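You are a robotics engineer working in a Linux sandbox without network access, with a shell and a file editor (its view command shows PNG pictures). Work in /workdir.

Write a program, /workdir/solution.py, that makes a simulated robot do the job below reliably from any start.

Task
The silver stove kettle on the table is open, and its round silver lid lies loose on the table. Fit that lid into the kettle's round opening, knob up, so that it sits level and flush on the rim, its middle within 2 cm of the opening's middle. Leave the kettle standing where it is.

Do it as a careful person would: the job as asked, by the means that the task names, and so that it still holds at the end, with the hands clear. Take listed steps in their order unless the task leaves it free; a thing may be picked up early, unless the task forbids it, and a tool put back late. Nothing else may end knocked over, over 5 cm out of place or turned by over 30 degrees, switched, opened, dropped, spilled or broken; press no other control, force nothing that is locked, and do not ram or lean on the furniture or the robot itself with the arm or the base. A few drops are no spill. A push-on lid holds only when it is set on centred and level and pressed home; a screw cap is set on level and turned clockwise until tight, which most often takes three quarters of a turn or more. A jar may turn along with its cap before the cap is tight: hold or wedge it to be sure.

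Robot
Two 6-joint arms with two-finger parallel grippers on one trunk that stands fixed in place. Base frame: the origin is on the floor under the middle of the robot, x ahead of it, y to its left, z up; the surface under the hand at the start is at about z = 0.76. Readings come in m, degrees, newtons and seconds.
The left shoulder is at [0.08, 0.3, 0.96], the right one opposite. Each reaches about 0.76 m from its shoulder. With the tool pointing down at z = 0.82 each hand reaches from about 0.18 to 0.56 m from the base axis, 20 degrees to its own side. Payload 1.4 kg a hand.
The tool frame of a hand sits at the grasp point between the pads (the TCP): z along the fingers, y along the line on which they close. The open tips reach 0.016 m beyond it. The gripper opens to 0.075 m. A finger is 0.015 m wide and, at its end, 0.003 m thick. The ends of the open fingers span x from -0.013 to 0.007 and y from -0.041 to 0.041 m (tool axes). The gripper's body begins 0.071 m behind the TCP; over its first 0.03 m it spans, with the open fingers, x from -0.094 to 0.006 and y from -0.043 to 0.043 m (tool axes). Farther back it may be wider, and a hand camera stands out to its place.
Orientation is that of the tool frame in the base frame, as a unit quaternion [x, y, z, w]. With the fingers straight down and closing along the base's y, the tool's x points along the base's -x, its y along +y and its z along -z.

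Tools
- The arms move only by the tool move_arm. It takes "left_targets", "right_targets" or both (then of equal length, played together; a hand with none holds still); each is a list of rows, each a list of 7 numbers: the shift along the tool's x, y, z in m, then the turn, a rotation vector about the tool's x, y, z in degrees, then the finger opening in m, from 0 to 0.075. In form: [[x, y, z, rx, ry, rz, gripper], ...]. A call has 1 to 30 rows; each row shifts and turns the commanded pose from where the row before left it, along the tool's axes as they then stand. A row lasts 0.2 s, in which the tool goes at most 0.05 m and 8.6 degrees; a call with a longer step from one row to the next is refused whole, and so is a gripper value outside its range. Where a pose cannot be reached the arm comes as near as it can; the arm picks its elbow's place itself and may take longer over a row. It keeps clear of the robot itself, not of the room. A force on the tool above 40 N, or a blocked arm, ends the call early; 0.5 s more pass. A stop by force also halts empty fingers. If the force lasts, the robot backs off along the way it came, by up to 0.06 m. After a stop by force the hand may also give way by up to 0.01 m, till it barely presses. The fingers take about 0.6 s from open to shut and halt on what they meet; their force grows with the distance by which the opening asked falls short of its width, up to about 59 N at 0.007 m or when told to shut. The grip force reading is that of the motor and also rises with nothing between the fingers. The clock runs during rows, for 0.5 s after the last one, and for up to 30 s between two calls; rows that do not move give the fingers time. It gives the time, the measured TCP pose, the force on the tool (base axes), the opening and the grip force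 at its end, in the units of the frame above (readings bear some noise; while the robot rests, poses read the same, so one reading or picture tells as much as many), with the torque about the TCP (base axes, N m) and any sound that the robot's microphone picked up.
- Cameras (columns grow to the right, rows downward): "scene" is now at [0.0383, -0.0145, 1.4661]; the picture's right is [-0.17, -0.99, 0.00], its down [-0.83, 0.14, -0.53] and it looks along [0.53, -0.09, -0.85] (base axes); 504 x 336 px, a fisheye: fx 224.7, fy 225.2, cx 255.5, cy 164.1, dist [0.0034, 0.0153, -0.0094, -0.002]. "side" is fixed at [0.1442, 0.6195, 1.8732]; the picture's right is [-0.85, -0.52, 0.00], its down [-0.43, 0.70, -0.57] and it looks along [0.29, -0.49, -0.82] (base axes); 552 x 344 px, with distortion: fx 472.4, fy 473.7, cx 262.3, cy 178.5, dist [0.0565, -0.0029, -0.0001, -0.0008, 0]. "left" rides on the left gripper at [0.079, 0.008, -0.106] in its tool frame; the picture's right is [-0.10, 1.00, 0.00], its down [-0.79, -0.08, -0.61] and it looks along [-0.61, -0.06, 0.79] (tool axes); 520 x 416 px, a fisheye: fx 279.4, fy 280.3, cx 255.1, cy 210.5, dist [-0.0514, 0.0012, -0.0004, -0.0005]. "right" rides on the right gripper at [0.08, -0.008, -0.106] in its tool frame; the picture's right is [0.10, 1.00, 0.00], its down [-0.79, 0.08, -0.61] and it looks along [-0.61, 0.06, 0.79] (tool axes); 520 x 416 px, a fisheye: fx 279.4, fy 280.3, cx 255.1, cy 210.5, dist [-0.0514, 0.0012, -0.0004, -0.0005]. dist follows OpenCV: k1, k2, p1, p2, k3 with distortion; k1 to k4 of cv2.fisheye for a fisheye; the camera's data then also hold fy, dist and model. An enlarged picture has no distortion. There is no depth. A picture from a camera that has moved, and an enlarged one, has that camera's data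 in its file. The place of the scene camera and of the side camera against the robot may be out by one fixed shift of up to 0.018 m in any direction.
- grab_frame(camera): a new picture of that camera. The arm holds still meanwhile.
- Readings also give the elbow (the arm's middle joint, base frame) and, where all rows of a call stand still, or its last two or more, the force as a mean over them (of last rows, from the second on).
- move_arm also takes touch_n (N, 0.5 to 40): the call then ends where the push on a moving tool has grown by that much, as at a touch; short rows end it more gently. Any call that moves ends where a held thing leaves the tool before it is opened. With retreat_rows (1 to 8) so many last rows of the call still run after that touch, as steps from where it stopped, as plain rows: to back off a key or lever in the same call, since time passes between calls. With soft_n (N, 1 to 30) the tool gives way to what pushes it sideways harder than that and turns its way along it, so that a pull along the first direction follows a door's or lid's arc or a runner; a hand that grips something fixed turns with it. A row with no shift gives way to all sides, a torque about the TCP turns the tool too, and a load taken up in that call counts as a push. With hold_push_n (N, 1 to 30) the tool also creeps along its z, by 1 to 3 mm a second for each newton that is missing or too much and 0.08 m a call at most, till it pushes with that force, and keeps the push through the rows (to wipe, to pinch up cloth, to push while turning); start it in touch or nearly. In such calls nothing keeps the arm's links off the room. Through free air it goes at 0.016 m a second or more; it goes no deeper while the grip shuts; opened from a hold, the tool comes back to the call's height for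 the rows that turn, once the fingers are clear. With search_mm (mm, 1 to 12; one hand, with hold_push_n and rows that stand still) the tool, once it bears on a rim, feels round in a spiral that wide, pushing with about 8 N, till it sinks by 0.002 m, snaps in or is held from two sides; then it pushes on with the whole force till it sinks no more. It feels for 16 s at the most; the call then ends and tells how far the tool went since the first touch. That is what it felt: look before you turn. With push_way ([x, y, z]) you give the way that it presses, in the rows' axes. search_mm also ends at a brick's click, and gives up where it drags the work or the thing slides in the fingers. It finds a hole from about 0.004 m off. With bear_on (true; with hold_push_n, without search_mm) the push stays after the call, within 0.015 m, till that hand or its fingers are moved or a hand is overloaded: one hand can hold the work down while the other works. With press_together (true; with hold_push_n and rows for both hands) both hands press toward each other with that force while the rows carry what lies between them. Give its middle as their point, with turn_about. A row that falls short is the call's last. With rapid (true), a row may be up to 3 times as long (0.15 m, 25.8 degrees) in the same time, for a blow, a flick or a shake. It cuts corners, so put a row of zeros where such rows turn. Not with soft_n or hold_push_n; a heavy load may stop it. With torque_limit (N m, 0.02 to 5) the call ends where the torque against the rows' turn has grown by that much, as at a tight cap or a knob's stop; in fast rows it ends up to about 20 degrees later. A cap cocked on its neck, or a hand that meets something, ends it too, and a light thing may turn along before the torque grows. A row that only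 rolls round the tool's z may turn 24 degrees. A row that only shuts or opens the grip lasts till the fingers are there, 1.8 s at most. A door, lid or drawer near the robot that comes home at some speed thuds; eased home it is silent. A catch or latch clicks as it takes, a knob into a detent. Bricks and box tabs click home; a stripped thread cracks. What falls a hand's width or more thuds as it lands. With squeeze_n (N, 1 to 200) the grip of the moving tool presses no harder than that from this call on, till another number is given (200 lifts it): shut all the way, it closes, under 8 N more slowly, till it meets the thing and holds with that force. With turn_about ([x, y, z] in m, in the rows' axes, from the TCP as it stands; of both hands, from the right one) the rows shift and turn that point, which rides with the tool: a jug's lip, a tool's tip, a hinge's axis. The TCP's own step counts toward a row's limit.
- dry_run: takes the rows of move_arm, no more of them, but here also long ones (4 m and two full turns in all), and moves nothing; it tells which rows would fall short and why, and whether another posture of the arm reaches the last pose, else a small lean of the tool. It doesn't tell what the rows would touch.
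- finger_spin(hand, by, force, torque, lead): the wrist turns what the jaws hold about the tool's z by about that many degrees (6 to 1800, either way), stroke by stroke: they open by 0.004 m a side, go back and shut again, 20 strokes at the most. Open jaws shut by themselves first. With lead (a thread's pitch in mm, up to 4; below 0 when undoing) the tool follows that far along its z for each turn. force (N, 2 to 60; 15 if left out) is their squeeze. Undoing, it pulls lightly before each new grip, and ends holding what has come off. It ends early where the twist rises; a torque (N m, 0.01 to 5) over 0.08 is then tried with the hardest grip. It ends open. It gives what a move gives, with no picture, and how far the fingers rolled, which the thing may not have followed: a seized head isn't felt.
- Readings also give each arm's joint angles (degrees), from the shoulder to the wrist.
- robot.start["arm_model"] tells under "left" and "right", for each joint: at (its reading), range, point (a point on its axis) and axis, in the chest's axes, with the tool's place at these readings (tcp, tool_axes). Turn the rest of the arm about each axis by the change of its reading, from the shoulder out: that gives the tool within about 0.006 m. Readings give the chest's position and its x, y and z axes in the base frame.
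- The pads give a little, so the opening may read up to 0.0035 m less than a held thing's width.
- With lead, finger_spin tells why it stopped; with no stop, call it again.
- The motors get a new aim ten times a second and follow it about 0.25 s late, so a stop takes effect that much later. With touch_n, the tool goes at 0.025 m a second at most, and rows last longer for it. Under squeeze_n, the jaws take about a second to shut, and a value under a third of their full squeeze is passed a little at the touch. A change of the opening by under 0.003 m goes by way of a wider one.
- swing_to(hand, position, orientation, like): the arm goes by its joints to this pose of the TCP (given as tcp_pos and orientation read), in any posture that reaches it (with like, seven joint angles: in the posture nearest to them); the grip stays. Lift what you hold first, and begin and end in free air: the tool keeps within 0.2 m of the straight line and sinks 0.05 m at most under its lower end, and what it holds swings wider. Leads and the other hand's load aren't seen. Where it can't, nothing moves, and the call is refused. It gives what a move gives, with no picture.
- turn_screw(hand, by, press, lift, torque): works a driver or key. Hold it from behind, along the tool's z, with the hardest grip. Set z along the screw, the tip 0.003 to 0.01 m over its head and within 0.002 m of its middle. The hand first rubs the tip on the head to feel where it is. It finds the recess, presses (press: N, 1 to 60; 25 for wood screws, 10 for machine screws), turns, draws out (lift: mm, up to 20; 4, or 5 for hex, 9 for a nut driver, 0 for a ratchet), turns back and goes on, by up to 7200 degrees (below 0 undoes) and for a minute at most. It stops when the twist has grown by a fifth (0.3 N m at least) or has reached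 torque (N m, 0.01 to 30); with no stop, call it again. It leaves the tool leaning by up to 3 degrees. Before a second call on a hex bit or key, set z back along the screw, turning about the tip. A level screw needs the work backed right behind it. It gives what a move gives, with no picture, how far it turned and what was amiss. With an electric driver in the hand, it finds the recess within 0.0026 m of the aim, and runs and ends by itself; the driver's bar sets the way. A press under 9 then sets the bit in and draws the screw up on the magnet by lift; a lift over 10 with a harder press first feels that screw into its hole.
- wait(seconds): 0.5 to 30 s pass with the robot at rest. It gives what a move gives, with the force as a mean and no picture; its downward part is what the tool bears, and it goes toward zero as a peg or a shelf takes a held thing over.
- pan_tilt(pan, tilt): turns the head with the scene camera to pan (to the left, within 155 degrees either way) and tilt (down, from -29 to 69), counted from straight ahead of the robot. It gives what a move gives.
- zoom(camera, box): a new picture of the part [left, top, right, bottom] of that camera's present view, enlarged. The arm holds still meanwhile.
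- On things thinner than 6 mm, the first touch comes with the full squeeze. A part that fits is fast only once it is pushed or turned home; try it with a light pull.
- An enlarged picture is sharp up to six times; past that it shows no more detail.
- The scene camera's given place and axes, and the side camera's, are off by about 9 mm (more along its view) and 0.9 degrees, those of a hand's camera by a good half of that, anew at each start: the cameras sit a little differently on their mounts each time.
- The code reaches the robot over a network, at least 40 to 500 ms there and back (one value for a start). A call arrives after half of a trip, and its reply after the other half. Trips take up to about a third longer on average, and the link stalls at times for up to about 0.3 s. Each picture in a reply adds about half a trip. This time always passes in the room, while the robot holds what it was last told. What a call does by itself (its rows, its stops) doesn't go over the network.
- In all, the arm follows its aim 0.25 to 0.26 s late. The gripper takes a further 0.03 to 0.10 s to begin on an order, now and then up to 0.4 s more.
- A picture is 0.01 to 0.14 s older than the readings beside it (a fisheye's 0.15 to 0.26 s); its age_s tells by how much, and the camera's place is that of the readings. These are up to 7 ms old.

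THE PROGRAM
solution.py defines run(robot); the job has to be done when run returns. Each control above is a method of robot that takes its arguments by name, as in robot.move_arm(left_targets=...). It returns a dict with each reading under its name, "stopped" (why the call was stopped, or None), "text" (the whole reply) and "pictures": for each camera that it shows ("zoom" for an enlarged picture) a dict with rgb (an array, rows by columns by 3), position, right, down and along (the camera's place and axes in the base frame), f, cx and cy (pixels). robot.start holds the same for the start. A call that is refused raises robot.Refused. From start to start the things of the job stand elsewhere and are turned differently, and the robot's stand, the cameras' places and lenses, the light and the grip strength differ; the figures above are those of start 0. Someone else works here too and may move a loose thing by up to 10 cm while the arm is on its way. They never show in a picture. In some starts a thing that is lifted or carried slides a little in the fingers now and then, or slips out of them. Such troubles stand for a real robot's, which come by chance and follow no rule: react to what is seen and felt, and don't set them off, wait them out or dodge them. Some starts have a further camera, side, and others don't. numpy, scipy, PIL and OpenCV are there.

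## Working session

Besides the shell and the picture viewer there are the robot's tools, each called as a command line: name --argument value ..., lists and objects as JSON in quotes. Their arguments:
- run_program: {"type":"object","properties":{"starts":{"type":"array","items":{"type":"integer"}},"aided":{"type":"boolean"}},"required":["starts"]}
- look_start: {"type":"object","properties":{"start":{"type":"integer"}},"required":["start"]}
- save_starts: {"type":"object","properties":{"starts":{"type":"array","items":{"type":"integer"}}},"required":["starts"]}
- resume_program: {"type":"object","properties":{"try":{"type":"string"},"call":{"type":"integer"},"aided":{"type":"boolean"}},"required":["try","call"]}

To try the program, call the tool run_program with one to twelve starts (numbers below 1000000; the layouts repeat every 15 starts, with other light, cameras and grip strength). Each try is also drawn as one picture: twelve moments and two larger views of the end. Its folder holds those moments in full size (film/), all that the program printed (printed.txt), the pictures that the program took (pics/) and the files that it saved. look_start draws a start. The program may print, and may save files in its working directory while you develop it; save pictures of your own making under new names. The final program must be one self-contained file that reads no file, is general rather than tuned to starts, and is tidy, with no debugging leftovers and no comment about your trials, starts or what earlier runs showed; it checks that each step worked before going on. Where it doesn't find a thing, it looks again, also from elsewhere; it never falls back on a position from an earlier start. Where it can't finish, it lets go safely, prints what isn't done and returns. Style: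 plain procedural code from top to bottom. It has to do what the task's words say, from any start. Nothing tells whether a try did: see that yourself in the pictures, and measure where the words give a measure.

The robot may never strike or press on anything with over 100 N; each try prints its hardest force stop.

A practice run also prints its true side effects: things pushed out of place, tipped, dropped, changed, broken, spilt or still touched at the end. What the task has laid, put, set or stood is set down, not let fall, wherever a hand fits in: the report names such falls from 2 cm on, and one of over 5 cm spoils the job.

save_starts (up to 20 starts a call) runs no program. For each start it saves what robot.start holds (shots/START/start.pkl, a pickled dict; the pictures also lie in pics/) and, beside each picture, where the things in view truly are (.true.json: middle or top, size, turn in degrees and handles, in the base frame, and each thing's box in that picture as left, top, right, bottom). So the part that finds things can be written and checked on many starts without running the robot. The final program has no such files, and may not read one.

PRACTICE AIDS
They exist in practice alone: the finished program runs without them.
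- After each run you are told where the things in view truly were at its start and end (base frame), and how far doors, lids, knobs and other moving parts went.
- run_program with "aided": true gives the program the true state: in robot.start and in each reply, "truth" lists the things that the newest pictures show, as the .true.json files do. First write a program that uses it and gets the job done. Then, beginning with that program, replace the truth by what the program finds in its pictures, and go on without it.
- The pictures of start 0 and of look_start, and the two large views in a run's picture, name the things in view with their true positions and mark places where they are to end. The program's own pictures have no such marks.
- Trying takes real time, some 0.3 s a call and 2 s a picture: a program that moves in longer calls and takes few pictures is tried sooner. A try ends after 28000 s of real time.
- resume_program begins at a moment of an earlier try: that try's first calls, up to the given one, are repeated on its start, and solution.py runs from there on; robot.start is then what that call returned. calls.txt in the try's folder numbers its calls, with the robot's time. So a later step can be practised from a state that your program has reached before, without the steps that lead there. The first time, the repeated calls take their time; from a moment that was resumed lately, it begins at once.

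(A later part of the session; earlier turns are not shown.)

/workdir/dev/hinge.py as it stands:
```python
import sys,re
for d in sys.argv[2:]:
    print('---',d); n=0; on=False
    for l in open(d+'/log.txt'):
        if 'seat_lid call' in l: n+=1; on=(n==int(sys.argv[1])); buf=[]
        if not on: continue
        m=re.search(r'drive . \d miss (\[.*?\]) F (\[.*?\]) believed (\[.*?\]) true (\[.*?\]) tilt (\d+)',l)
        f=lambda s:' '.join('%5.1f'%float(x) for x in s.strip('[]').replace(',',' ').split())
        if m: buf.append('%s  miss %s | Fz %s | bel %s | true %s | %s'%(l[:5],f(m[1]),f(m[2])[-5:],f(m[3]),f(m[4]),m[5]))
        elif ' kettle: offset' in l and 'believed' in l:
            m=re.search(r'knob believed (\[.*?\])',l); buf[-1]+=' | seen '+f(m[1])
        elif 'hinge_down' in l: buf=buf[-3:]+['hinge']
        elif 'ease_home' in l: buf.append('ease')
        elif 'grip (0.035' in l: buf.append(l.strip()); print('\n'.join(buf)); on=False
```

```bash
cd /workdir; python3 dev/hinge.py 1 runs/023_start0 runs/023_start1 runs/023_start7 runs/023_start9 runs/023_start10 runs/023_start11 runs/023_start12 runs/023_start13 | cut -c7-
```

```text
ns/023_start0
 miss   1.2   2.8   4.2 | Fz  -0.8 | bel -20.9   2.8 180.4 | true -19.1   2.3 181.0 | 30
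 miss  -0.0  -0.3   0.6 | Fz  -1.1 | bel -22.2  -0.2 176.8 | true -19.0  -0.9 178.0 | 30 | seen -21.3  -1.6 176.2
 miss  -0.3  -0.9   1.0 | Fz   1.1 | bel -22.5  -0.8 169.2 | true -19.9  -0.6 171.0 | 30

 miss  -1.6   0.8   1.9 | Fz   1.1 | bel -18.7   0.8 167.4 | true -18.1   1.9 169.0 | 27 | seen -20.9   2.1 166.9
 miss  -1.9  -0.8  -0.1 | Fz   0.9 | bel -17.5  -0.8 164.3 | true -14.6  -0.1 167.0 | 22 | seen -16.3  -0.2 164.9
 miss  -0.5  -0.3  -0.5 | Fz   0.6 | bel -12.6  -0.4 160.9 | true  -9.7  -1.5 163.0 | 16 | seen -11.1  -0.8 161.4
 miss  -1.0  -0.3   3.1 | Fz   0.4 | bel -10.4  -0.4 160.1 | true  -8.5  -0.8 162.0 | 14 | seen  -9.9  -0.7 161.0
 miss  -0.7  -0.7   4.4 | Fz   1.4 | bel  -9.7  -0.7 160.8 | true  -8.5  -0.8 162.0 | 14 | seen  -9.7  -0.7 160.8
 miss   1.5  -0.6   2.3 | Fz   1.6 | bel  -7.2  -0.7 158.0 | true  -5.6  -1.6 159.0 | 9 | seen  -6.9  -1.2 157.8
 miss   0.0  -0.9   4.8 | Fz   1.5 | bel  -6.5  -0.9 157.7 | true  -5.4  -0.6 159.0 | 9 | seen  -6.2  -0.9 157.7
 miss  -0.0  -0.1   2.4 | Fz   2.3 | bel  -6.0  -0.2 154.6 | true  -3.4  -1.1 156.0 | 5 | seen  -4.8  -0.7 154.8
 miss   0.4  -0.7   4.5 | Fz   1.1 | bel  -4.0  -0.8 154.5 | true  -3.4  -1.1 155.0 | 5 | seen  -4.3  -0.8 154.5

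 miss   0.5  -0.5   4.2 | Fz   2.0 | bel  -1.5  -0.6 150.8 | true  -1.0   0.3 152.0 | 0 | seen  -2.7   0.1 151.0
 grip (0.035, 2) 0.0346 0.0 (array([ -1. ,   0.3, 152. ]), 0)
ns/023_start1
 miss   0.7   0.1   1.6 | Fz  -2.1 | bel -20.8   0.2 177.4 | true -20.2   0.3 178.0 | 29
 miss  -0.5   0.2  -1.3 | Fz  -1.1 | bel -22.0   0.2 174.5 | true -21.6   0.5 175.0 | 29 | seen -21.7   0.8 173.6
 miss   0.1  -0.2   0.2 | Fz   2.3 | bel -21.3  -0.0 168.0 | true -19.9   1.7 171.0 | 29

 miss  -0.6   0.1   0.5 | Fz   0.2 | bel -17.1   0.1 165.5 | true -16.1  -0.7 168.0 | 24 | seen -16.7  -0.5 166.3
 miss  -0.6  -0.7   1.6 | Fz   2.0 | bel -13.2  -0.6 163.5 | true -12.5  -0.8 166.0 | 20 | seen -13.1  -1.3 164.0
 miss  -0.4  -0.7   2.3 | Fz   0.4 | bel -10.9  -0.6 161.3 | true -10.3  -0.5 163.0 | 16 | seen -10.8  -0.3 161.1
 miss  -0.1   0.2   3.1 | Fz   0.9 | bel  -9.1   0.3 159.6 | true  -8.1  -0.3 161.0 | 13 | seen  -9.1  -0.1 159.3
 miss   0.5  -0.8   3.1 | Fz   0.8 | bel  -7.2  -0.8 157.6 | true  -5.8  -0.1 160.0 | 10 | seen  -7.2  -0.4 157.4
 miss   0.1  -0.2   2.5 | Fz   0.3 | bel  -5.9  -0.2 154.8 | true  -4.4  -0.5 157.0 | 7 | seen  -5.6  -0.2 155.0
 miss  -0.3   0.7   2.7 | Fz   1.3 | bel  -4.8   0.7 152.9 | true  -3.6   0.1 156.0 | 5 | seen  -4.7   0.2 153.4

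 miss   0.3  -1.0   3.5 | Fz   1.6 | bel  -1.7  -1.0 150.1 | true  -0.8  -0.5 152.0 | 0 | seen  -1.4  -0.5 149.9
grip (0.035, 2) 0.0346 0.1 (array([ -0.8,  -0.5, 152. ]), 0)
ns/023_start7
 miss   1.2   1.6   1.9 | Fz  -3.2 | bel -20.4   1.5 177.8 | true -19.7   0.9 178.0 | 30
 miss   0.3   0.1   0.9 | Fz   0.0 | bel -21.3   0.1 176.8 | true -21.5   0.1 177.0 | 30 | seen -21.0   0.3 176.9
 miss   0.1   0.8   1.5 | Fz   1.8 | bel -21.5   0.8 169.4 | true -20.6   0.5 171.0 | 30

 miss   0.9  -0.3   1.5 | Fz   1.4 | bel -15.7  -0.5 166.7 | true -16.1   0.4 168.0 | 24 | seen -15.9   1.0 166.8
 miss   0.2   0.4   1.5 | Fz   1.6 | bel -12.5   0.3 163.5 | true -12.5   0.1 165.0 | 19 | seen -12.3   0.5 163.8
 miss   0.6  -0.2   2.4 | Fz   2.5 | bel  -9.6  -0.3 160.9 | true  -8.9  -0.3 162.0 | 14 | seen  -9.6  -0.1 160.8
 miss   0.7  -0.5   2.9 | Fz   1.3 | bel  -8.1  -0.6 158.8 | true  -7.6  -0.7 160.0 | 11 | seen  -7.8  -0.5 158.8
 miss   1.6   0.4   2.0 | Fz  -2.8 | bel  -5.6   0.4 155.9 | true  -4.5  -0.1 157.0 | 7 | seen  -5.4  -0.4 155.7
 miss   1.6  -0.6   1.6 | Fz   2.4 | bel  -3.0  -0.6 151.9 | true  -2.2  -0.1 153.0 | 2 | seen  -2.8  -0.3 152.0

 miss   1.7  -0.1   3.6 | Fz   1.4 | bel  -0.3  -0.1 150.1 | true   0.9   0.5 152.0 | 0 | seen  -0.4   0.4 150.4
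 grip (0.035, 2) 0.0346 0.0 (array([  0.,   0., 152.]), 0)
ns/023_start9
 miss  -0.6   0.1  -2.3 | Fz   1.4 | bel -22.6  -0.1 173.8 | true -21.9  -0.2 175.0 | 29
 miss  -0.3  -0.6  -0.4 | Fz  -2.4 | bel -22.3  -0.8 175.8 | true -21.5  -1.1 177.0 | 30 | seen -21.5  -0.8 175.1
 miss  -0.7  -0.2   2.0 | Fz   1.9 | bel -22.7  -0.5 170.2 | true -22.0  -2.5 172.0 | 30

 miss  -0.1   0.0   1.4 | Fz   1.3 | bel -17.8  -0.1 167.2 | true -17.5  -0.3 169.0 | 26 | seen -17.4  -0.0 167.1
 miss   0.3   0.7   1.6 | Fz   1.7 | bel -13.0   0.5 164.5 | true -12.5   0.8 167.0 | 21 | seen -13.0   0.9 164.8
 miss   0.1   0.7   2.9 | Fz   2.1 | bel -10.7   0.6 162.4 | true  -9.8  -0.1 164.0 | 17 | seen -10.3   0.6 162.3
 miss   0.8  -0.6   3.1 | Fz   1.7 | bel  -8.5  -0.7 160.0 | true  -8.5  -0.6 162.0 | 13 | seen  -8.4  -0.4 159.7
 miss   0.6   0.1   3.8 | Fz   1.8 | bel  -7.4   0.0 158.7 | true  -7.2  -1.1 161.0 | 12 | seen  -7.1  -0.8 158.8
 miss   0.3   1.9   3.1 | Fz   0.6 | bel  -6.6   1.9 156.7 | true  -5.8   0.7 159.0 | 9 | seen  -6.2   0.7 156.9
 miss   0.7  -0.6   3.1 | Fz  -0.2 | bel  -5.2  -0.7 155.3 | true  -4.5   0.1 157.0 | 7 | seen  -5.1   0.1 155.2

 miss   0.1  -0.6   4.1 | Fz   2.4 | bel  -1.9  -0.7 150.6 | true  -1.3   0.5 153.0 | 1 | seen  -1.8   0.9 151.1
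 grip (0.035, 2) 0.0346 0.2 (array([ -1.3,   0.5, 152. ]), 0)
ns/023_start10
 miss  -0.1  -0.2  -1.0 | Fz  -1.2 | bel -21.6  -0.4 174.9 | true -17.9  -1.7 175.0 | 30 | seen -18.8  -2.2 173.6
 miss   0.9  -0.5  -0.2 | Fz  -2.5 | bel -20.6  -0.8 175.7 | true -19.0  -0.9 176.0 | 29 | seen -20.6  -1.3 175.3
 miss  -0.1  -0.1   0.9 | Fz   1.3 | bel -21.6  -0.3 168.8 | true -20.1   0.1 171.0 | 29

 miss   0.9   0.0   1.5 | Fz   0.0 | bel -15.6  -0.1 166.6 | true -17.3   2.4 169.0 | 26 | seen -18.1   2.3 167.5
 miss   1.4  -0.7   1.3 | Fz   0.6 | bel -12.2  -0.9 164.3 | true -10.9  -1.1 165.0 | 18 | seen -12.3  -1.1 163.7
 miss   0.4  -1.2   3.0 | Fz   1.3 | bel  -9.7  -1.3 161.4 | true  -8.0  -0.8 163.0 | 15 | seen  -9.6  -1.4 161.7
 miss  -0.1  -1.1   3.7 | Fz  -0.2 | bel  -9.2  -1.2 160.2 | true  -7.9  -1.8 162.0 | 13 | seen  -9.1  -1.5 160.2
 miss  -0.5  -0.9   4.2 | Fz   2.0 | bel  -8.7  -1.1 159.3 | true  -7.0  -0.7 160.0 | 11 | seen  -8.5  -1.0 159.1
 miss  -0.1   0.2   3.7 | Fz   0.5 | bel  -7.8   0.1 158.2 | true  -6.0  -0.6 159.0 | 10 | seen  -7.8  -0.4 158.1
 miss   0.2   0.2   2.4 | Fz   1.2 | bel  -6.4   0.0 155.4 | true  -4.0  -0.4 157.0 | 6 | seen  -5.7  -0.3 155.5
 miss   0.9  -1.1   2.2 | Fz   0.8 | bel  -4.1  -1.2 153.1 | true  -2.0  -0.2 155.0 | 4 | seen  -4.2  -0.7 153.2

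 miss  -0.2   0.4   4.1 | Fz   0.5 | bel  -2.1   0.4 150.7 | true   0.0   0.0 152.0 | 0 | seen  -2.2   0.2 150.5
grip (0.035, 2) 0.0347 0.1 (array([ -0.1,   1. , 152. ]), 0)
ns/023_start11
 miss  -0.7  -2.9  -2.4 | Fz   0.4 | bel -22.2  -2.5 173.4 | true -19.4  -3.4 175.0 | 31
 miss  -0.2  -0.5   0.8 | Fz  -0.3 | bel -21.8  -0.4 176.7 | true -19.7  -1.3 178.0 | 31 | seen -20.6  -0.5 177.0
 miss   0.1   2.6   0.9 | Fz   0.8 | bel -21.5   2.7 168.9 | true -18.6   1.6 170.0 | 28

 miss  -0.2   4.7   4.9 | Fz  -1.6 | bel -15.9   4.9 169.6 | true -16.6   4.2 170.0 | 25 | seen -17.8   5.5 169.0
 miss  -0.8   3.2   4.6 | Fz   0.2 | bel -15.1   3.3 168.2 | true -13.2   1.7 170.0 | 22 | seen -15.0   3.3 168.2
 miss  -0.3   5.2   3.1 | Fz  -1.7 | bel -13.0   5.3 165.1 | true -11.2   4.3 167.0 | 20 | seen -13.0   5.2 164.8
 miss  -0.4  -0.8   2.7 | Fz  -2.2 | bel -11.3  -0.6 162.3 | true  -9.2  -1.9 164.0 | 17 | seen -11.6  -0.8 162.2
 miss   0.6   4.3   3.4 | Fz   0.0 | bel  -9.3   4.4 161.3 | true  -7.1   3.8 164.0 | 16 | seen  -8.9   4.2 161.7
 miss  -0.0   2.9   3.9 | Fz  -0.1 | bel  -8.8   3.0 159.8 | true  -6.6   2.5 162.0 | 13 | seen  -8.5   3.0 159.7
 miss   0.5   1.4   0.7 | Fz   0.0 | bel  -7.3   1.4 155.3 | true  -5.0   0.8 157.0 | 7 | seen  -7.0   1.6 154.6
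 miss   0.1   2.2   1.5 | Fz   0.1 | bel  -5.0   2.2 152.5 | true  -2.8   1.0 156.0 | 5 | seen  -5.3   2.1 153.4

 miss  -0.1   2.6   9.4 | Fz  -1.4 | bel  -2.1   2.5 156.0 | true  -0.6   1.3 158.0 | 4 | seen  -1.9   2.5 156.1
 miss  -0.1   2.8   9.1 | Fz  -0.2 | bel  -1.2   2.7 155.7 | true   0.7   1.9 158.0 | 4 | seen  -0.8   2.6 155.8
 miss   0.2   0.6   7.8 | Fz   0.9 | bel  -2.9   2.0 154.4 | true   0.9  -0.3 157.0 | 4 | seen  -0.6   0.9 154.9
 miss   1.1   1.7   8.9 | Fz   1.2 | bel   0.1   3.5 155.5 | true   2.0   2.5 158.0 | 4 | seen   0.0   3.7 155.4
 miss   0.9   4.7   9.7 | Fz  -1.6 | bel   1.9   4.6 156.3 | true   1.7   4.7 158.0 | 4 | seen  -0.3   5.7 155.2
 miss   0.1   2.3   6.8 | Fz  -1.2 | bel  -0.9   0.2 153.4 | true   0.6  -1.3 156.0 | 3 | seen  -1.4  -0.2 153.8
 miss  -0.8   1.6   5.7 | Fz   0.8 | bel  -3.8   0.1 152.3 | true  -0.7  -1.9 155.0 | 4 | seen   1.5   0.4 155.3
 miss   1.2   1.6   8.5 | Fz   2.3 | bel   0.2   1.5 155.1 | true  -0.3  -0.9 156.0 | 4 | seen   2.1   1.7 156.2
 grip (0.035, 2) 0.0347 0.1 (array([  0.,   0., 152.]), 0)
ns/023_start12
 miss  -0.7   0.4  -1.6 | Fz  -2.4 | bel -22.6   0.3 174.5 | true -21.8   2.0 176.0 | 30
 miss   0.2  -0.5   0.4 | Fz  -1.4 | bel -21.7  -0.8 176.5 | true -20.6   1.3 178.0 | 30 | seen -21.0   0.9 176.2
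 miss   0.6   0.0   3.0 | Fz   0.7 | bel -21.3  -0.2 171.1 | true -20.9  -0.9 174.0 | 30

 miss  -0.2   1.1   1.3 | Fz   1.4 | bel -17.8   0.9 167.0 | true -19.3  -2.4 170.0 | 28 | seen -19.0  -2.3 168.0
 miss  -0.6  -1.1   3.4 | Fz   0.5 | bel -15.3  -1.3 167.3 | true -15.5  -1.2 169.0 | 25 | seen -15.6  -1.6 167.1
 miss  -0.5  -0.9   2.4 | Fz   0.1 | bel -13.0  -1.0 164.1 | true -12.3  -1.1 166.0 | 20 | seen -12.9  -1.2 164.1
 miss  -0.5  -1.6   5.0 | Fz   1.5 | bel -11.3  -1.7 164.4 | true -11.1  -1.7 166.0 | 20 | seen -11.3  -1.6 164.1
 miss   0.3  -0.5   5.3 | Fz   1.8 | bel  -9.7  -0.5 163.5 | true  -9.5  -0.1 166.0 | 18 | seen  -9.7  -0.8 163.6
 miss   0.2  -0.3   4.7 | Fz   1.1 | bel  -9.4  -0.4 162.2 | true  -8.5   0.2 164.0 | 17 | seen  -9.3  -0.3 162.2
 miss   0.9  -0.5   4.1 | Fz   1.1 | bel  -8.0  -0.6 160.3 | true  -7.6   0.6 163.0 | 14 | seen  -8.5  -0.3 160.2
 miss   0.1  -0.2   4.4 | Fz   2.2 | bel  -7.9  -0.2 159.3 | true  -6.3  -0.0 161.0 | 12 | seen  -7.3  -0.7 159.0
 miss  -0.2  -0.9   3.4 | Fz   0.5 | bel  -7.0  -1.0 156.9 | true  -6.3  -0.0 160.0 | 10 | seen  -7.1  -1.0 157.5
 miss   0.0  -1.4   4.2 | Fz   1.2 | bel  -6.3  -1.5 156.9 | true  -5.1  -0.7 159.0 | 9 | seen  -6.2  -1.3 156.6
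 miss  -0.3  -0.9   4.4 | Fz   1.9 | bel  -5.6  -1.0 155.8 | true  -5.1  -0.7 158.0 | 8 | seen  -5.4  -1.3 155.8
 miss  -0.1  -1.5   5.0 | Fz   1.4 | bel  -4.9  -1.5 155.6 | true  -4.1  -0.4 157.0 | 7 | seen  -4.8  -1.4 155.3

 miss   0.5  -1.8   4.4 | Fz   1.4 | bel  -1.5  -1.8 150.9 | true  -0.6  -1.3 153.0 | 2 | seen  -0.5  -2.4 151.9
 miss   0.6  -2.4   5.3 | Fz   2.1 | bel  -0.4  -2.4 151.8 | true  -0.6  -1.3 153.0 | 1 | seen  -0.3  -2.4 151.5
 miss   2.4  -2.7   5.2 | Fz  -1.7 | bel  -0.6  -1.2 151.7 | true  -0.9  -0.3 153.0 | 1 | seen   1.5  -2.0 153.1
 miss   2.6  -3.6   6.3 | Fz  -1.9 | bel   1.5  -1.6 152.9 | true  -0.9  -0.3 153.0 | 1 | seen   1.9  -2.1 153.5
 miss   0.6  -2.3   6.0 | Fz   1.0 | bel   1.6  -2.3 152.6 | true  -0.9  -0.3 153.0 | 1 | seen   2.0  -2.1 153.5
 miss   1.3  -2.7   6.6 | Fz   3.1 | bel   0.2  -4.8 153.1 | true  -0.9  -0.3 152.0 | 0 | seen   2.4  -2.1 153.4
 miss   4.5  -1.0   8.3 | Fz  -1.5 | bel   1.5  -2.6 154.9 | true  -1.3   0.6 153.0 | 1 | seen   2.0  -2.2 154.2
 miss   2.2  -2.8   8.0 | Fz  -1.9 | bel   1.2  -2.8 154.7 | true  -1.9  -0.7 153.0 | 2 | seen   1.2  -2.5 154.6
 grip (0.035, 2) 0.0346 0.1 (array([ -0.9,  -0.3, 152. ]), 0)
ns/023_start13
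 miss   0.6  -0.1   0.9 | Fz  -2.9 | bel -22.9  -0.3 177.8 | true -21.6  -0.2 178.0 | 32
 miss  -0.1   0.2  -0.2 | Fz  -1.7 | bel -23.6   0.1 176.7 | true -22.8   0.6 177.0 | 32 | seen -23.3   0.2 174.9
 miss   0.4  -0.3  -1.4 | Fz   1.5 | bel -23.1  -0.4 167.5 | true -21.8   0.8 171.0 | 32

 miss  -0.7  -0.9   0.9 | Fz   0.7 | bel -18.4  -1.0 166.7 | true -17.2  -1.1 170.0 | 28 | seen -18.6  -1.4 168.0
 miss   0.1  -0.6   3.0 | Fz   1.9 | bel -14.6  -0.7 166.8 | true -13.1  -1.1 169.0 | 24 | seen -14.4  -0.6 166.6
 miss   0.7  -0.6   3.8 | Fz   0.2 | bel -11.3  -0.6 165.0 | true -10.0  -1.4 168.0 | 21 | seen -11.2  -0.8 165.0
 miss   0.4  -0.9   2.2 | Fz   1.0 | bel -10.0  -0.9 161.0 | true  -8.0  -0.9 164.0 | 16 | seen  -9.7  -1.0 161.3
 miss  -0.1  -0.8   3.7 | Fz   1.7 | bel  -9.1  -0.8 159.9 | true  -8.0  -0.9 162.0 | 14 | seen  -8.8  -1.1 159.9
 miss  -0.2  -0.8   3.4 | Fz   0.9 | bel  -8.2  -0.9 158.3 | true  -7.0  -0.7 161.0 | 12 | seen  -7.9  -1.0 158.4
 miss   0.4  -0.5   2.8 | Fz   0.5 | bel  -6.5  -0.6 156.3 | true  -5.1  -0.2 158.0 | 9 | seen  -6.0  -0.6 156.1
 miss  -0.3  -0.1   3.8 | Fz   1.2 | bel  -5.6  -0.2 155.1 | true  -5.1  -0.2 158.0 | 8 | seen  -5.8  -0.3 155.6
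 miss  -0.7  -0.1   4.4 | Fz   1.7 | bel  -5.5  -0.2 155.0 | true  -5.1  -0.2 158.0 | 7 | seen  -5.4  -0.2 155.0

 miss  -0.6  -0.5   4.4 | Fz   1.2 | bel  -2.6  -0.5 150.9 | true  -1.9  -0.5 153.0 | 2 | seen  -1.7  -0.7 151.6
 miss   0.4  -0.6   4.5 | Fz   0.7 | bel  -0.6  -0.6 151.0 | true   0.0   0.0 153.0 | 1 | seen  -0.5  -0.7 151.0
 grip (0.035, 2) 0.0347 0.0 (array([  0.,   0., 152.]), 0)
```

```bash
cd /workdir && ls && wc -l src/*.py && cat src/p0_head.py src/p6_task.py
```

```text
build.sh
core.py
dev
geo.py
kin.py
lib.py
pics
reach.py
runs
sheet.py
shots
solution.py
src
src_v1
start0
t2.py
t3.py
t_seat.py
v
   68 src/dev_log.py
   84 src/p0_head.py
   83 src/p1_shapes.py
  142 src/p2_see.py
  150 src/p3_arm.py
  134 src/p4_plan.py
  160 src/p5_look.py
  288 src/p6_task.py
   20 src/x1.py
 1129 total
"""Fit the loose silver lid into the stove kettle's opening.

The kettle's handle arches over the opening, so the lid is held by its knob and brought in from the
side, tilted. Its low edge is set on the rim, and a light grip lets it hinge down until it lies flush.
Things are found by matching outlines of their shapes to the edges in the pictures.
"""
from types import SimpleNamespace

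import cv2
import numpy as np
from scipy.spatial.transform import Rotation

ACROSS, UP = np.array([0.0, 1.0, 0.0]), np.array([0.0, 0.0, 1.0])
TABLE = 0.76
RIM_RADIUS, RIM_HEIGHT = 0.044, 0.1255
FLANGE_RADIUS, FLANGE_HEIGHT = 0.0435, 0.007
KNOB_HEIGHT = 0.033
SEATED_KNOB = RIM_HEIGHT - FLANGE_HEIGHT + KNOB_HEIGHT
GRASP = np.array([-0.001, 0.0, 0.005])  # the knob's place between the pads, in tool axes
PICK_PITCH = 38.0
WIDE, OPEN, LOOSE, SHUT = 0.075, 0.055, 0.035, 0.0
FIRM_SQUEEZE, LIGHT_SQUEEZE = 25, 2
SAG = np.radians([0.0, 1.2, 1.5, 1.8, 0.0, 0.0])  # true joint angles less their readings
FRICTION = np.radians([0.27, 0.42, 0.4, 0.42, 0.33, 0.3])  # how far a moving joint trails its aim


class Setback(Exception):
    """A step did not work out."""


# ---------------------------------------------------------------- geometry

def unit(v):
    return v / (np.linalg.norm(v, axis=-1, keepdims=True) + 1e-12)


def turn(v):
    return Rotation.from_rotvec(v).as_matrix()


def turn_vector(R):
    return Rotation.from_matrix(R).as_rotvec()


def angle_between(a, b):
    return np.degrees(np.arccos(np.clip(unit(a) @ unit(b), -1, 1)))


def ahead(heading):
    return np.array([np.cos(np.radians(heading)), np.sin(np.radians(heading)), 0.0])


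def tool_axes(heading, pitch):
    """Fingers pointing `pitch` degrees below the level, closing sideways, with the camera underneath."""
    z = np.cos(np.radians(pitch)) * ahead(heading) - np.sin(np.radians(pitch)) * UP
    y = ahead(heading + 90)
    return np.c_[np.cross(y, z), y, z]


def compose(a, b):
    return a[0] + a[1] @ b[0], a[1] @ b[1]


def inverse(a):
    return -a[1].T @ a[0], a[1].T


def placed(pose, points):
    return pose[0] + points @ pose[1].T


def knob_of(lid):
    return placed(lid, KNOB_HEIGHT * UP)


def circle(radius, height, count=24):
    a = np.arange(count) * 2 * np.pi / count
    return np.c_[radius * np.cos(a), radius * np.sin(a), height + 0 * a]


def corners(*spans):
    return np.stack(np.meshgrid(*spans), -1).reshape(-1, 3)


# ---------------------------------------------------------------- the steps of the job

def back_out(robot, arm):
    """Leave a narrow place by the way that the hand came in."""
    while arm.way_out:
        drive(robot, arm, [arm.way_out.pop()], pace=0.015)


def withdraw(robot, scene, arm):
    back_out(robot, arm)
    if scene.kettle is not None and np.abs(true_joints(arm) - rest_joints(arm)).max() > 0.1:
        travel(robot, scene, arm, rest_joints(arm))


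def choose_arm(scene):
    """The arm with the best way to the seat among those that reach the lid."""
    options = []
    for arm in scene.arms.values():
        merit = max(plan_entry(scene, arm).merit, -50)
        if scene.lid is not None:
            room = plan_pick(scene, arm, scene.lid)[0]
            merit -= 100 if room < 0 else np.exp(-room / 3) + 0.2 * abs(scene.lid[0][1] - arm.base[1])
        options.append((merit, arm))
    return max(options, key=lambda option: option[0])[1]


def close_on_knob(robot, arm, lid):
    """Grip the knob. The pads draw it to their middle and set it square to themselves."""
    lid, opening = compose(inverse(tool_pose(arm)), lid), arm.grip
    set_grip(robot, arm, SHUT)
    if not 0.017 < arm.width < 0.027:
        set_grip(robot, arm, opening)
        raise Setback("the fingers missed the knob")
    axis = unit(lid[1][:, 2] * [1, 0, 1])
    arm.lid = knob_of(lid) * [1, 0, 1] - KNOB_HEIGHT * axis, np.c_[np.cross(ACROSS, axis), ACROSS, axis]


def take_lid(robot, scene, arm):
    """Close in on the knob in three stages, with a look at each, and lift the lid."""
    set_grip(robot, arm, OPEN)
    stage, heading = 0, None
    for _ in range(14):
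        if stage == 0:
            room, heading = plan_pick(scene, arm, scene.lid, heading)
            if room < 0:
                raise Setback(f"the lid lies out of the {arm.side} arm's reach")
        postures = pick_postures(arm, scene.lid, heading)
        if stage == 0:
            travel(robot, scene, arm, postures[0])
        else:
            arm.way_out = postures[:1]
            settle(robot, arm, postures[stage], within=0.004 if stage == 1 else 0.0015)
        moved = see_lid_on_table(robot, scene, arm, near=stage > 0)
        miss = placed(inverse(tool_pose(arm)), knob_of(scene.lid)) - GRASP
        if moved > (0.045, 0.012, 0.008)[stage]:
            back_out(robot, arm)
            stage = 0
        elif stage < 2:
            stage += 1
        elif np.abs(miss * [1, 0.6, 1]).max() < 0.0025:
            close_on_knob(robot, arm, scene.lid)
            scene.lid, (p, R) = None, tool_pose(arm)
            drive(robot, arm, [joints_for(arm, p + 0.035 * UP, R)], pace=0.008)
            arm.way_out = []
            see_lid_in_hand(robot, arm)
            return
    raise Setback("the fingers do not get round the knob")


def is_well_held(arm):
    """Whether the lid sits in the fingers so that it can pass under the handle and hinge down."""
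    pitch = np.degrees(np.arctan2(-arm.lid[1][2, 2], -arm.lid[1][0, 2]))
    return -16 < pitch - PICK_PITCH < 6 and np.abs(knob_of(arm.lid) - GRASP).max() < 0.007


def put_down(robot, scene, arm):
    """Set the held lid on a free spot of the table, where both arms reach it if that can be."""
    options = []
    for place in corners(np.arange(0.36, 0.53, 0.04), np.arange(-0.28, 0.29, 0.07), [TABLE]):
        gap = min([np.linalg.norm(place - scene.kettle[0]) - 0.15] + [np.linalg.norm(place - p) - 0.1 for p in scene.others])
        if gap > 0.03:
            plans = {side: plan_pick(scene, scene.arms[side], (place, np.eye(3))) for side in scene.arms}
            room, heading = plans[arm.side]
            options.append((min(room, 5) + 0.1 * min(plan[0] for plan in plans.values()) + 5 * min(gap, 0.1), place, heading))
    _, place, heading = max(options, key=lambda option: option[0])
    postures = pick_postures(arm, (place, np.eye(3)), heading)
    travel(robot, scene, arm, postures[0])
    arm.way_out = postures[:2]
    for height in np.arange(0.06, 0.014, -0.005):
        if height < 0.052 and arm.squeeze != LIGHT_SQUEEZE:
            set_grip(robot, arm, SHUT, LIGHT_SQUEEZE)
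        drive(robot, arm, [knob_at(arm, place + height * UP, heading, PICK_PITCH)], pace=0.008, touching=True)
        if held_knob(arm)[2] > TABLE + height + 0.012:
            break
    let_go(robot, arm, OPEN)
    back_out(robot, arm)


def let_go(robot, arm, opening):
    """Take the push off the hand, and open it."""
    rows, _ = rows_along(arm, [arm.q], 0.005)
    arm.aim, arm.lid = arm.q, None
    send(robot, arm, rows)
    set_grip(robot, arm, opening, arm.squeeze)


def approach_kettle(robot, scene, arm):
    """Go before the kettle and measure it from there. Gives the way in under the handle."""
    entry = plan_entry(scene, arm)
    for near in (False, True):
        if entry.room < 0:
            break
        if near:
            settle(robot, arm, entry.look, within=0.004)
        else:
            travel(robot, scene, arm, entry.look)
        if arm.lid is not None and not near:
            see_lid_in_hand(robot, arm)
        see_kettle(robot, scene, arm, HANDLE if arm.lid is None else OPEN_KETTLE, near)
        entry = plan_entry(scene, arm, entry.heading)
    if entry.room < 0:
        raise Setback(f"the {arm.side} arm has no way in under the handle")
    return entry


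def lid_slope(arm, entry):
    """The held lid's tilt on the way in, in degrees, and the level direction toward its high side."""
    axis = tool_axes(entry.heading, entry.pitch) @ arm.lid[1][:, 2]
    return angle_between(axis, UP), -unit(axis * [1, 1, 0])


def hinged_knob(scene, tilt, uphill):
    """Where the knob is when the lid's low side rests on the rim, with its flange drawn against the rim."""
    c, s, stem = np.cos(np.radians(tilt)), np.sin(np.radians(tilt)), KNOB_HEIGHT - FLANGE_HEIGHT
    return (placed(scene.kettle, RIM_HEIGHT * UP) + (FLANGE_RADIUS * c - stem * s - RIM_RADIUS - 0.002) * uphill
            + (FLANGE_RADIUS * s + stem * c) * UP)


def hover(robot, scene, arm, entry, gap, within):
    """Hold the lid `gap` above the place where its low side is to land, and check that by the camera."""
    for attempt in range(6):
        goal = hinged_knob(scene, *lid_slope(arm, entry)) + gap * UP
        settle(robot, arm, knob_at(arm, goal, entry.heading, entry.pitch), within=0.7 * within, pace=0.006)
        see_kettle(robot, scene, arm, HANDLE)
        miss = held_knob(arm) - hinged_knob(scene, *lid_slope(arm, entry)) - gap * UP
        if np.linalg.norm(miss * [1, 1, 0.4]) < within + 0.0003 * attempt:
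            return
    raise Setback("the lid does not line up with the opening")


def carry_in(robot, scene, arm, entry):
    """Bring the tilted lid in under the handle."""
    arm.way_out = [entry.look]
    settle(robot, arm, entry.before, within=0.003)
    see_kettle(robot, scene, arm, HANDLE)
    arm.way_out.append(entry.before)
    hover(robot, scene, arm, entry, 0.014, 0.004)
    arm.way_out.append(true_joints(arm))
    see_lid_in_hand(robot, arm)
    if not is_well_held(arm):
        raise Setback("the lid has slid in the fingers")


def nudge(robot, scene, arm, entry, place):
    drive(robot, arm, [knob_at(arm, place, entry.heading, entry.pitch)], pace=0.003, touching=True)
    see_kettle(robot, scene, arm, HANDLE)


def hinge_down(robot, scene, arm, entry):
    """Ease the knob down its arc round the lid's low side, leading it only a little beyond where it has got."""
    tilt, uphill = lid_slope(arm, entry)
    tilts, press, reached = np.arange(tilt, -1, -1), 0.003, -1
    while press < 0.012:
        arc = np.array([hinged_knob(scene, t, uphill) for t in tilts])
        nearest = np.argmin(np.linalg.norm(arc - held_knob(arm), axis=1))
        if tilts[nearest] < 5:
            return
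        press, reached = press + 0.002 * (nearest <= reached), max(nearest, reached)
        lead = np.interp(tilts[nearest + 3], [10, 22], [-0.001, 0.002])
        nudge(robot, scene, arm, entry, arc[nearest + 3] + lead * uphill - press * UP)


def ease_home(robot, scene, arm, entry):
    """Press lightly, and feel round the middle of the opening until the lid has sunk into it."""
    for on, aside in ((-2, 0), (-1, 0), (-3, 1.5), (-1, 2), (1, 0), (-1, -2), (-3, -1.5), (-1, 0)):
        seat = placed(scene.kettle, SEATED_KNOB * UP)
        if held_knob(arm)[2] < seat[2]:
            return
        shift = 0.001 * (on * ahead(entry.heading) + aside * ahead(entry.heading + 90))
        nudge(robot, scene, arm, entry, seat + shift - 0.005 * UP)


def way_to_knob(arm, entry, knob):
    """Postures that lead the fingers in under the handle to the knob of a lid on the kettle."""
    return [knob_at(arm, knob - back * ahead(entry.heading) + up * UP, entry.heading, entry.pitch)
            for back, up in ((0.04, 0.01), (0.02, 0.004), (0, 0))]


def seat_lid(robot, scene, arm, entry):
    """Set the lid's low side on the rim, let the lid hinge down in a light grip, let go and back out."""
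    hover(robot, scene, arm, entry, 0.006 + max(0.003 - 0.0005 * lid_slope(arm, entry)[0], 0), 0.0015)
    try:
        landing = hinged_knob(scene, *lid_slope(arm, entry)) - 0.002 * UP
        drive(robot, arm, [knob_at(arm, landing, entry.heading, entry.pitch)], pace=0.003, touching=True)
        set_grip(robot, arm, SHUT, LIGHT_SQUEEZE)
        hinge_down(robot, scene, arm, entry)
        ease_home(robot, scene, arm, entry)
    finally:
        if arm.lid is not None:
            arm.way_out = [entry.look, entry.before] + way_to_knob(arm, entry, held_knob(arm) + 0.002 * UP)[:2]
            let_go(robot, arm, LOOSE)
    back_out(robot, arm)


def take_lid_again(robot, scene, arm, entry, lid):
    """Take hold of a lid that lies askew on the kettle, given in the kettle's axes, and lift it free."""
    set_grip(robot, arm, LOOSE + 0.007)
    arm.way_out = [entry.look]
    settle(robot, arm, entry.before, within=0.003)
    arm.way_out.append(entry.before)
    for stage, within in ((0, 0.003), (1, 0.002), (2, 0.0015), (2, 0.001)):
        see_kettle(robot, scene, arm, HANDLE)
        way = way_to_knob(arm, entry, knob_of(compose(scene.kettle, lid)))
        arm.way_out[2:] = way[:stage]
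        settle(robot, arm, way[stage], within, pace=0.006)
    see_kettle(robot, scene, arm, HANDLE)
    close_on_knob(robot, arm, compose(scene.kettle, lid))
    lifted = knob_at(arm, held_knob(arm) + 0.012 * UP, entry.heading, entry.pitch)
    drive(robot, arm, [lifted], pace=0.004)
    arm.way_out[2:] = [lifted]


def is_flush(lid):
    """Whether a lid, given in the kettle's axes, lies level in the opening with its edge on the rim."""
    seat = placed(lid, FLANGE_HEIGHT * UP)
    return np.hypot(*seat[:2]) < 0.006 and seat[2] < RIM_HEIGHT + 0.0028 and angle_between(lid[1][:, 2], UP) < 7


def fit_lid(robot, scene):
    """Do the job from whatever state things are in."""
    for arm in scene.arms.values():
        withdraw(robot, scene, arm)
    holder = next((arm for arm in scene.arms.values() if arm.lid is not None), None)
    survey(robot, scene, lid_wanted=holder is None)
    arm = holder or choose_arm(scene)
    if not arm.calibrated:
        calibrate_camera(robot, arm)
    if holder is None and scene.lid is not None:
        take_lid(robot, scene, arm)
    if arm.lid is not None and not (is_well_held(arm) and plan_entry(scene, arm).room > 0):
        put_down(robot, scene, arm)
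        raise Setback("the lid has to be taken up anew")
    entry = approach_kettle(robot, scene, arm)
    if arm.lid is not None:
        if not is_well_held(arm):
            raise Setback("the lid has slid in the fingers")
        carry_in(robot, scene, arm, entry)
        seat_lid(robot, scene, arm, entry)
    for _ in range(3):
        lid = see_lid_on_kettle(robot, scene, arm)
        if is_flush(lid):
            return
        take_lid_again(robot, scene, arm, entry, lid)
        seat_lid(robot, scene, arm, entry)
    raise Setback("the lid does not lie flush yet")


def run(robot):
    arms = {side: new_arm(robot.start, side) for side in ("left", "right")}
    scene = SimpleNamespace(arms=arms, kettle=None, lid=None, others=[], wall=None)
    done, reason = False, None
    for _ in range(8):
        try:
            fit_lid(robot, scene)
            done = True
            break
        except (Setback, robot.Refused) as trouble:
            reason = trouble
            print("Setback:", trouble)
    for arm in arms.values():
        try:
            back_out(robot, arm)
            if arm.lid is not None:
                put_down(robot, scene, arm)
            withdraw(robot, scene, arm)
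        except (Setback, robot.Refused) as trouble:
            print(f"The {arm.side} arm is not back at rest:", trouble)
    print("Done: the lid sits flush on the kettle." if done else f"Not done: the lid is not fitted, as {reason}.")
```

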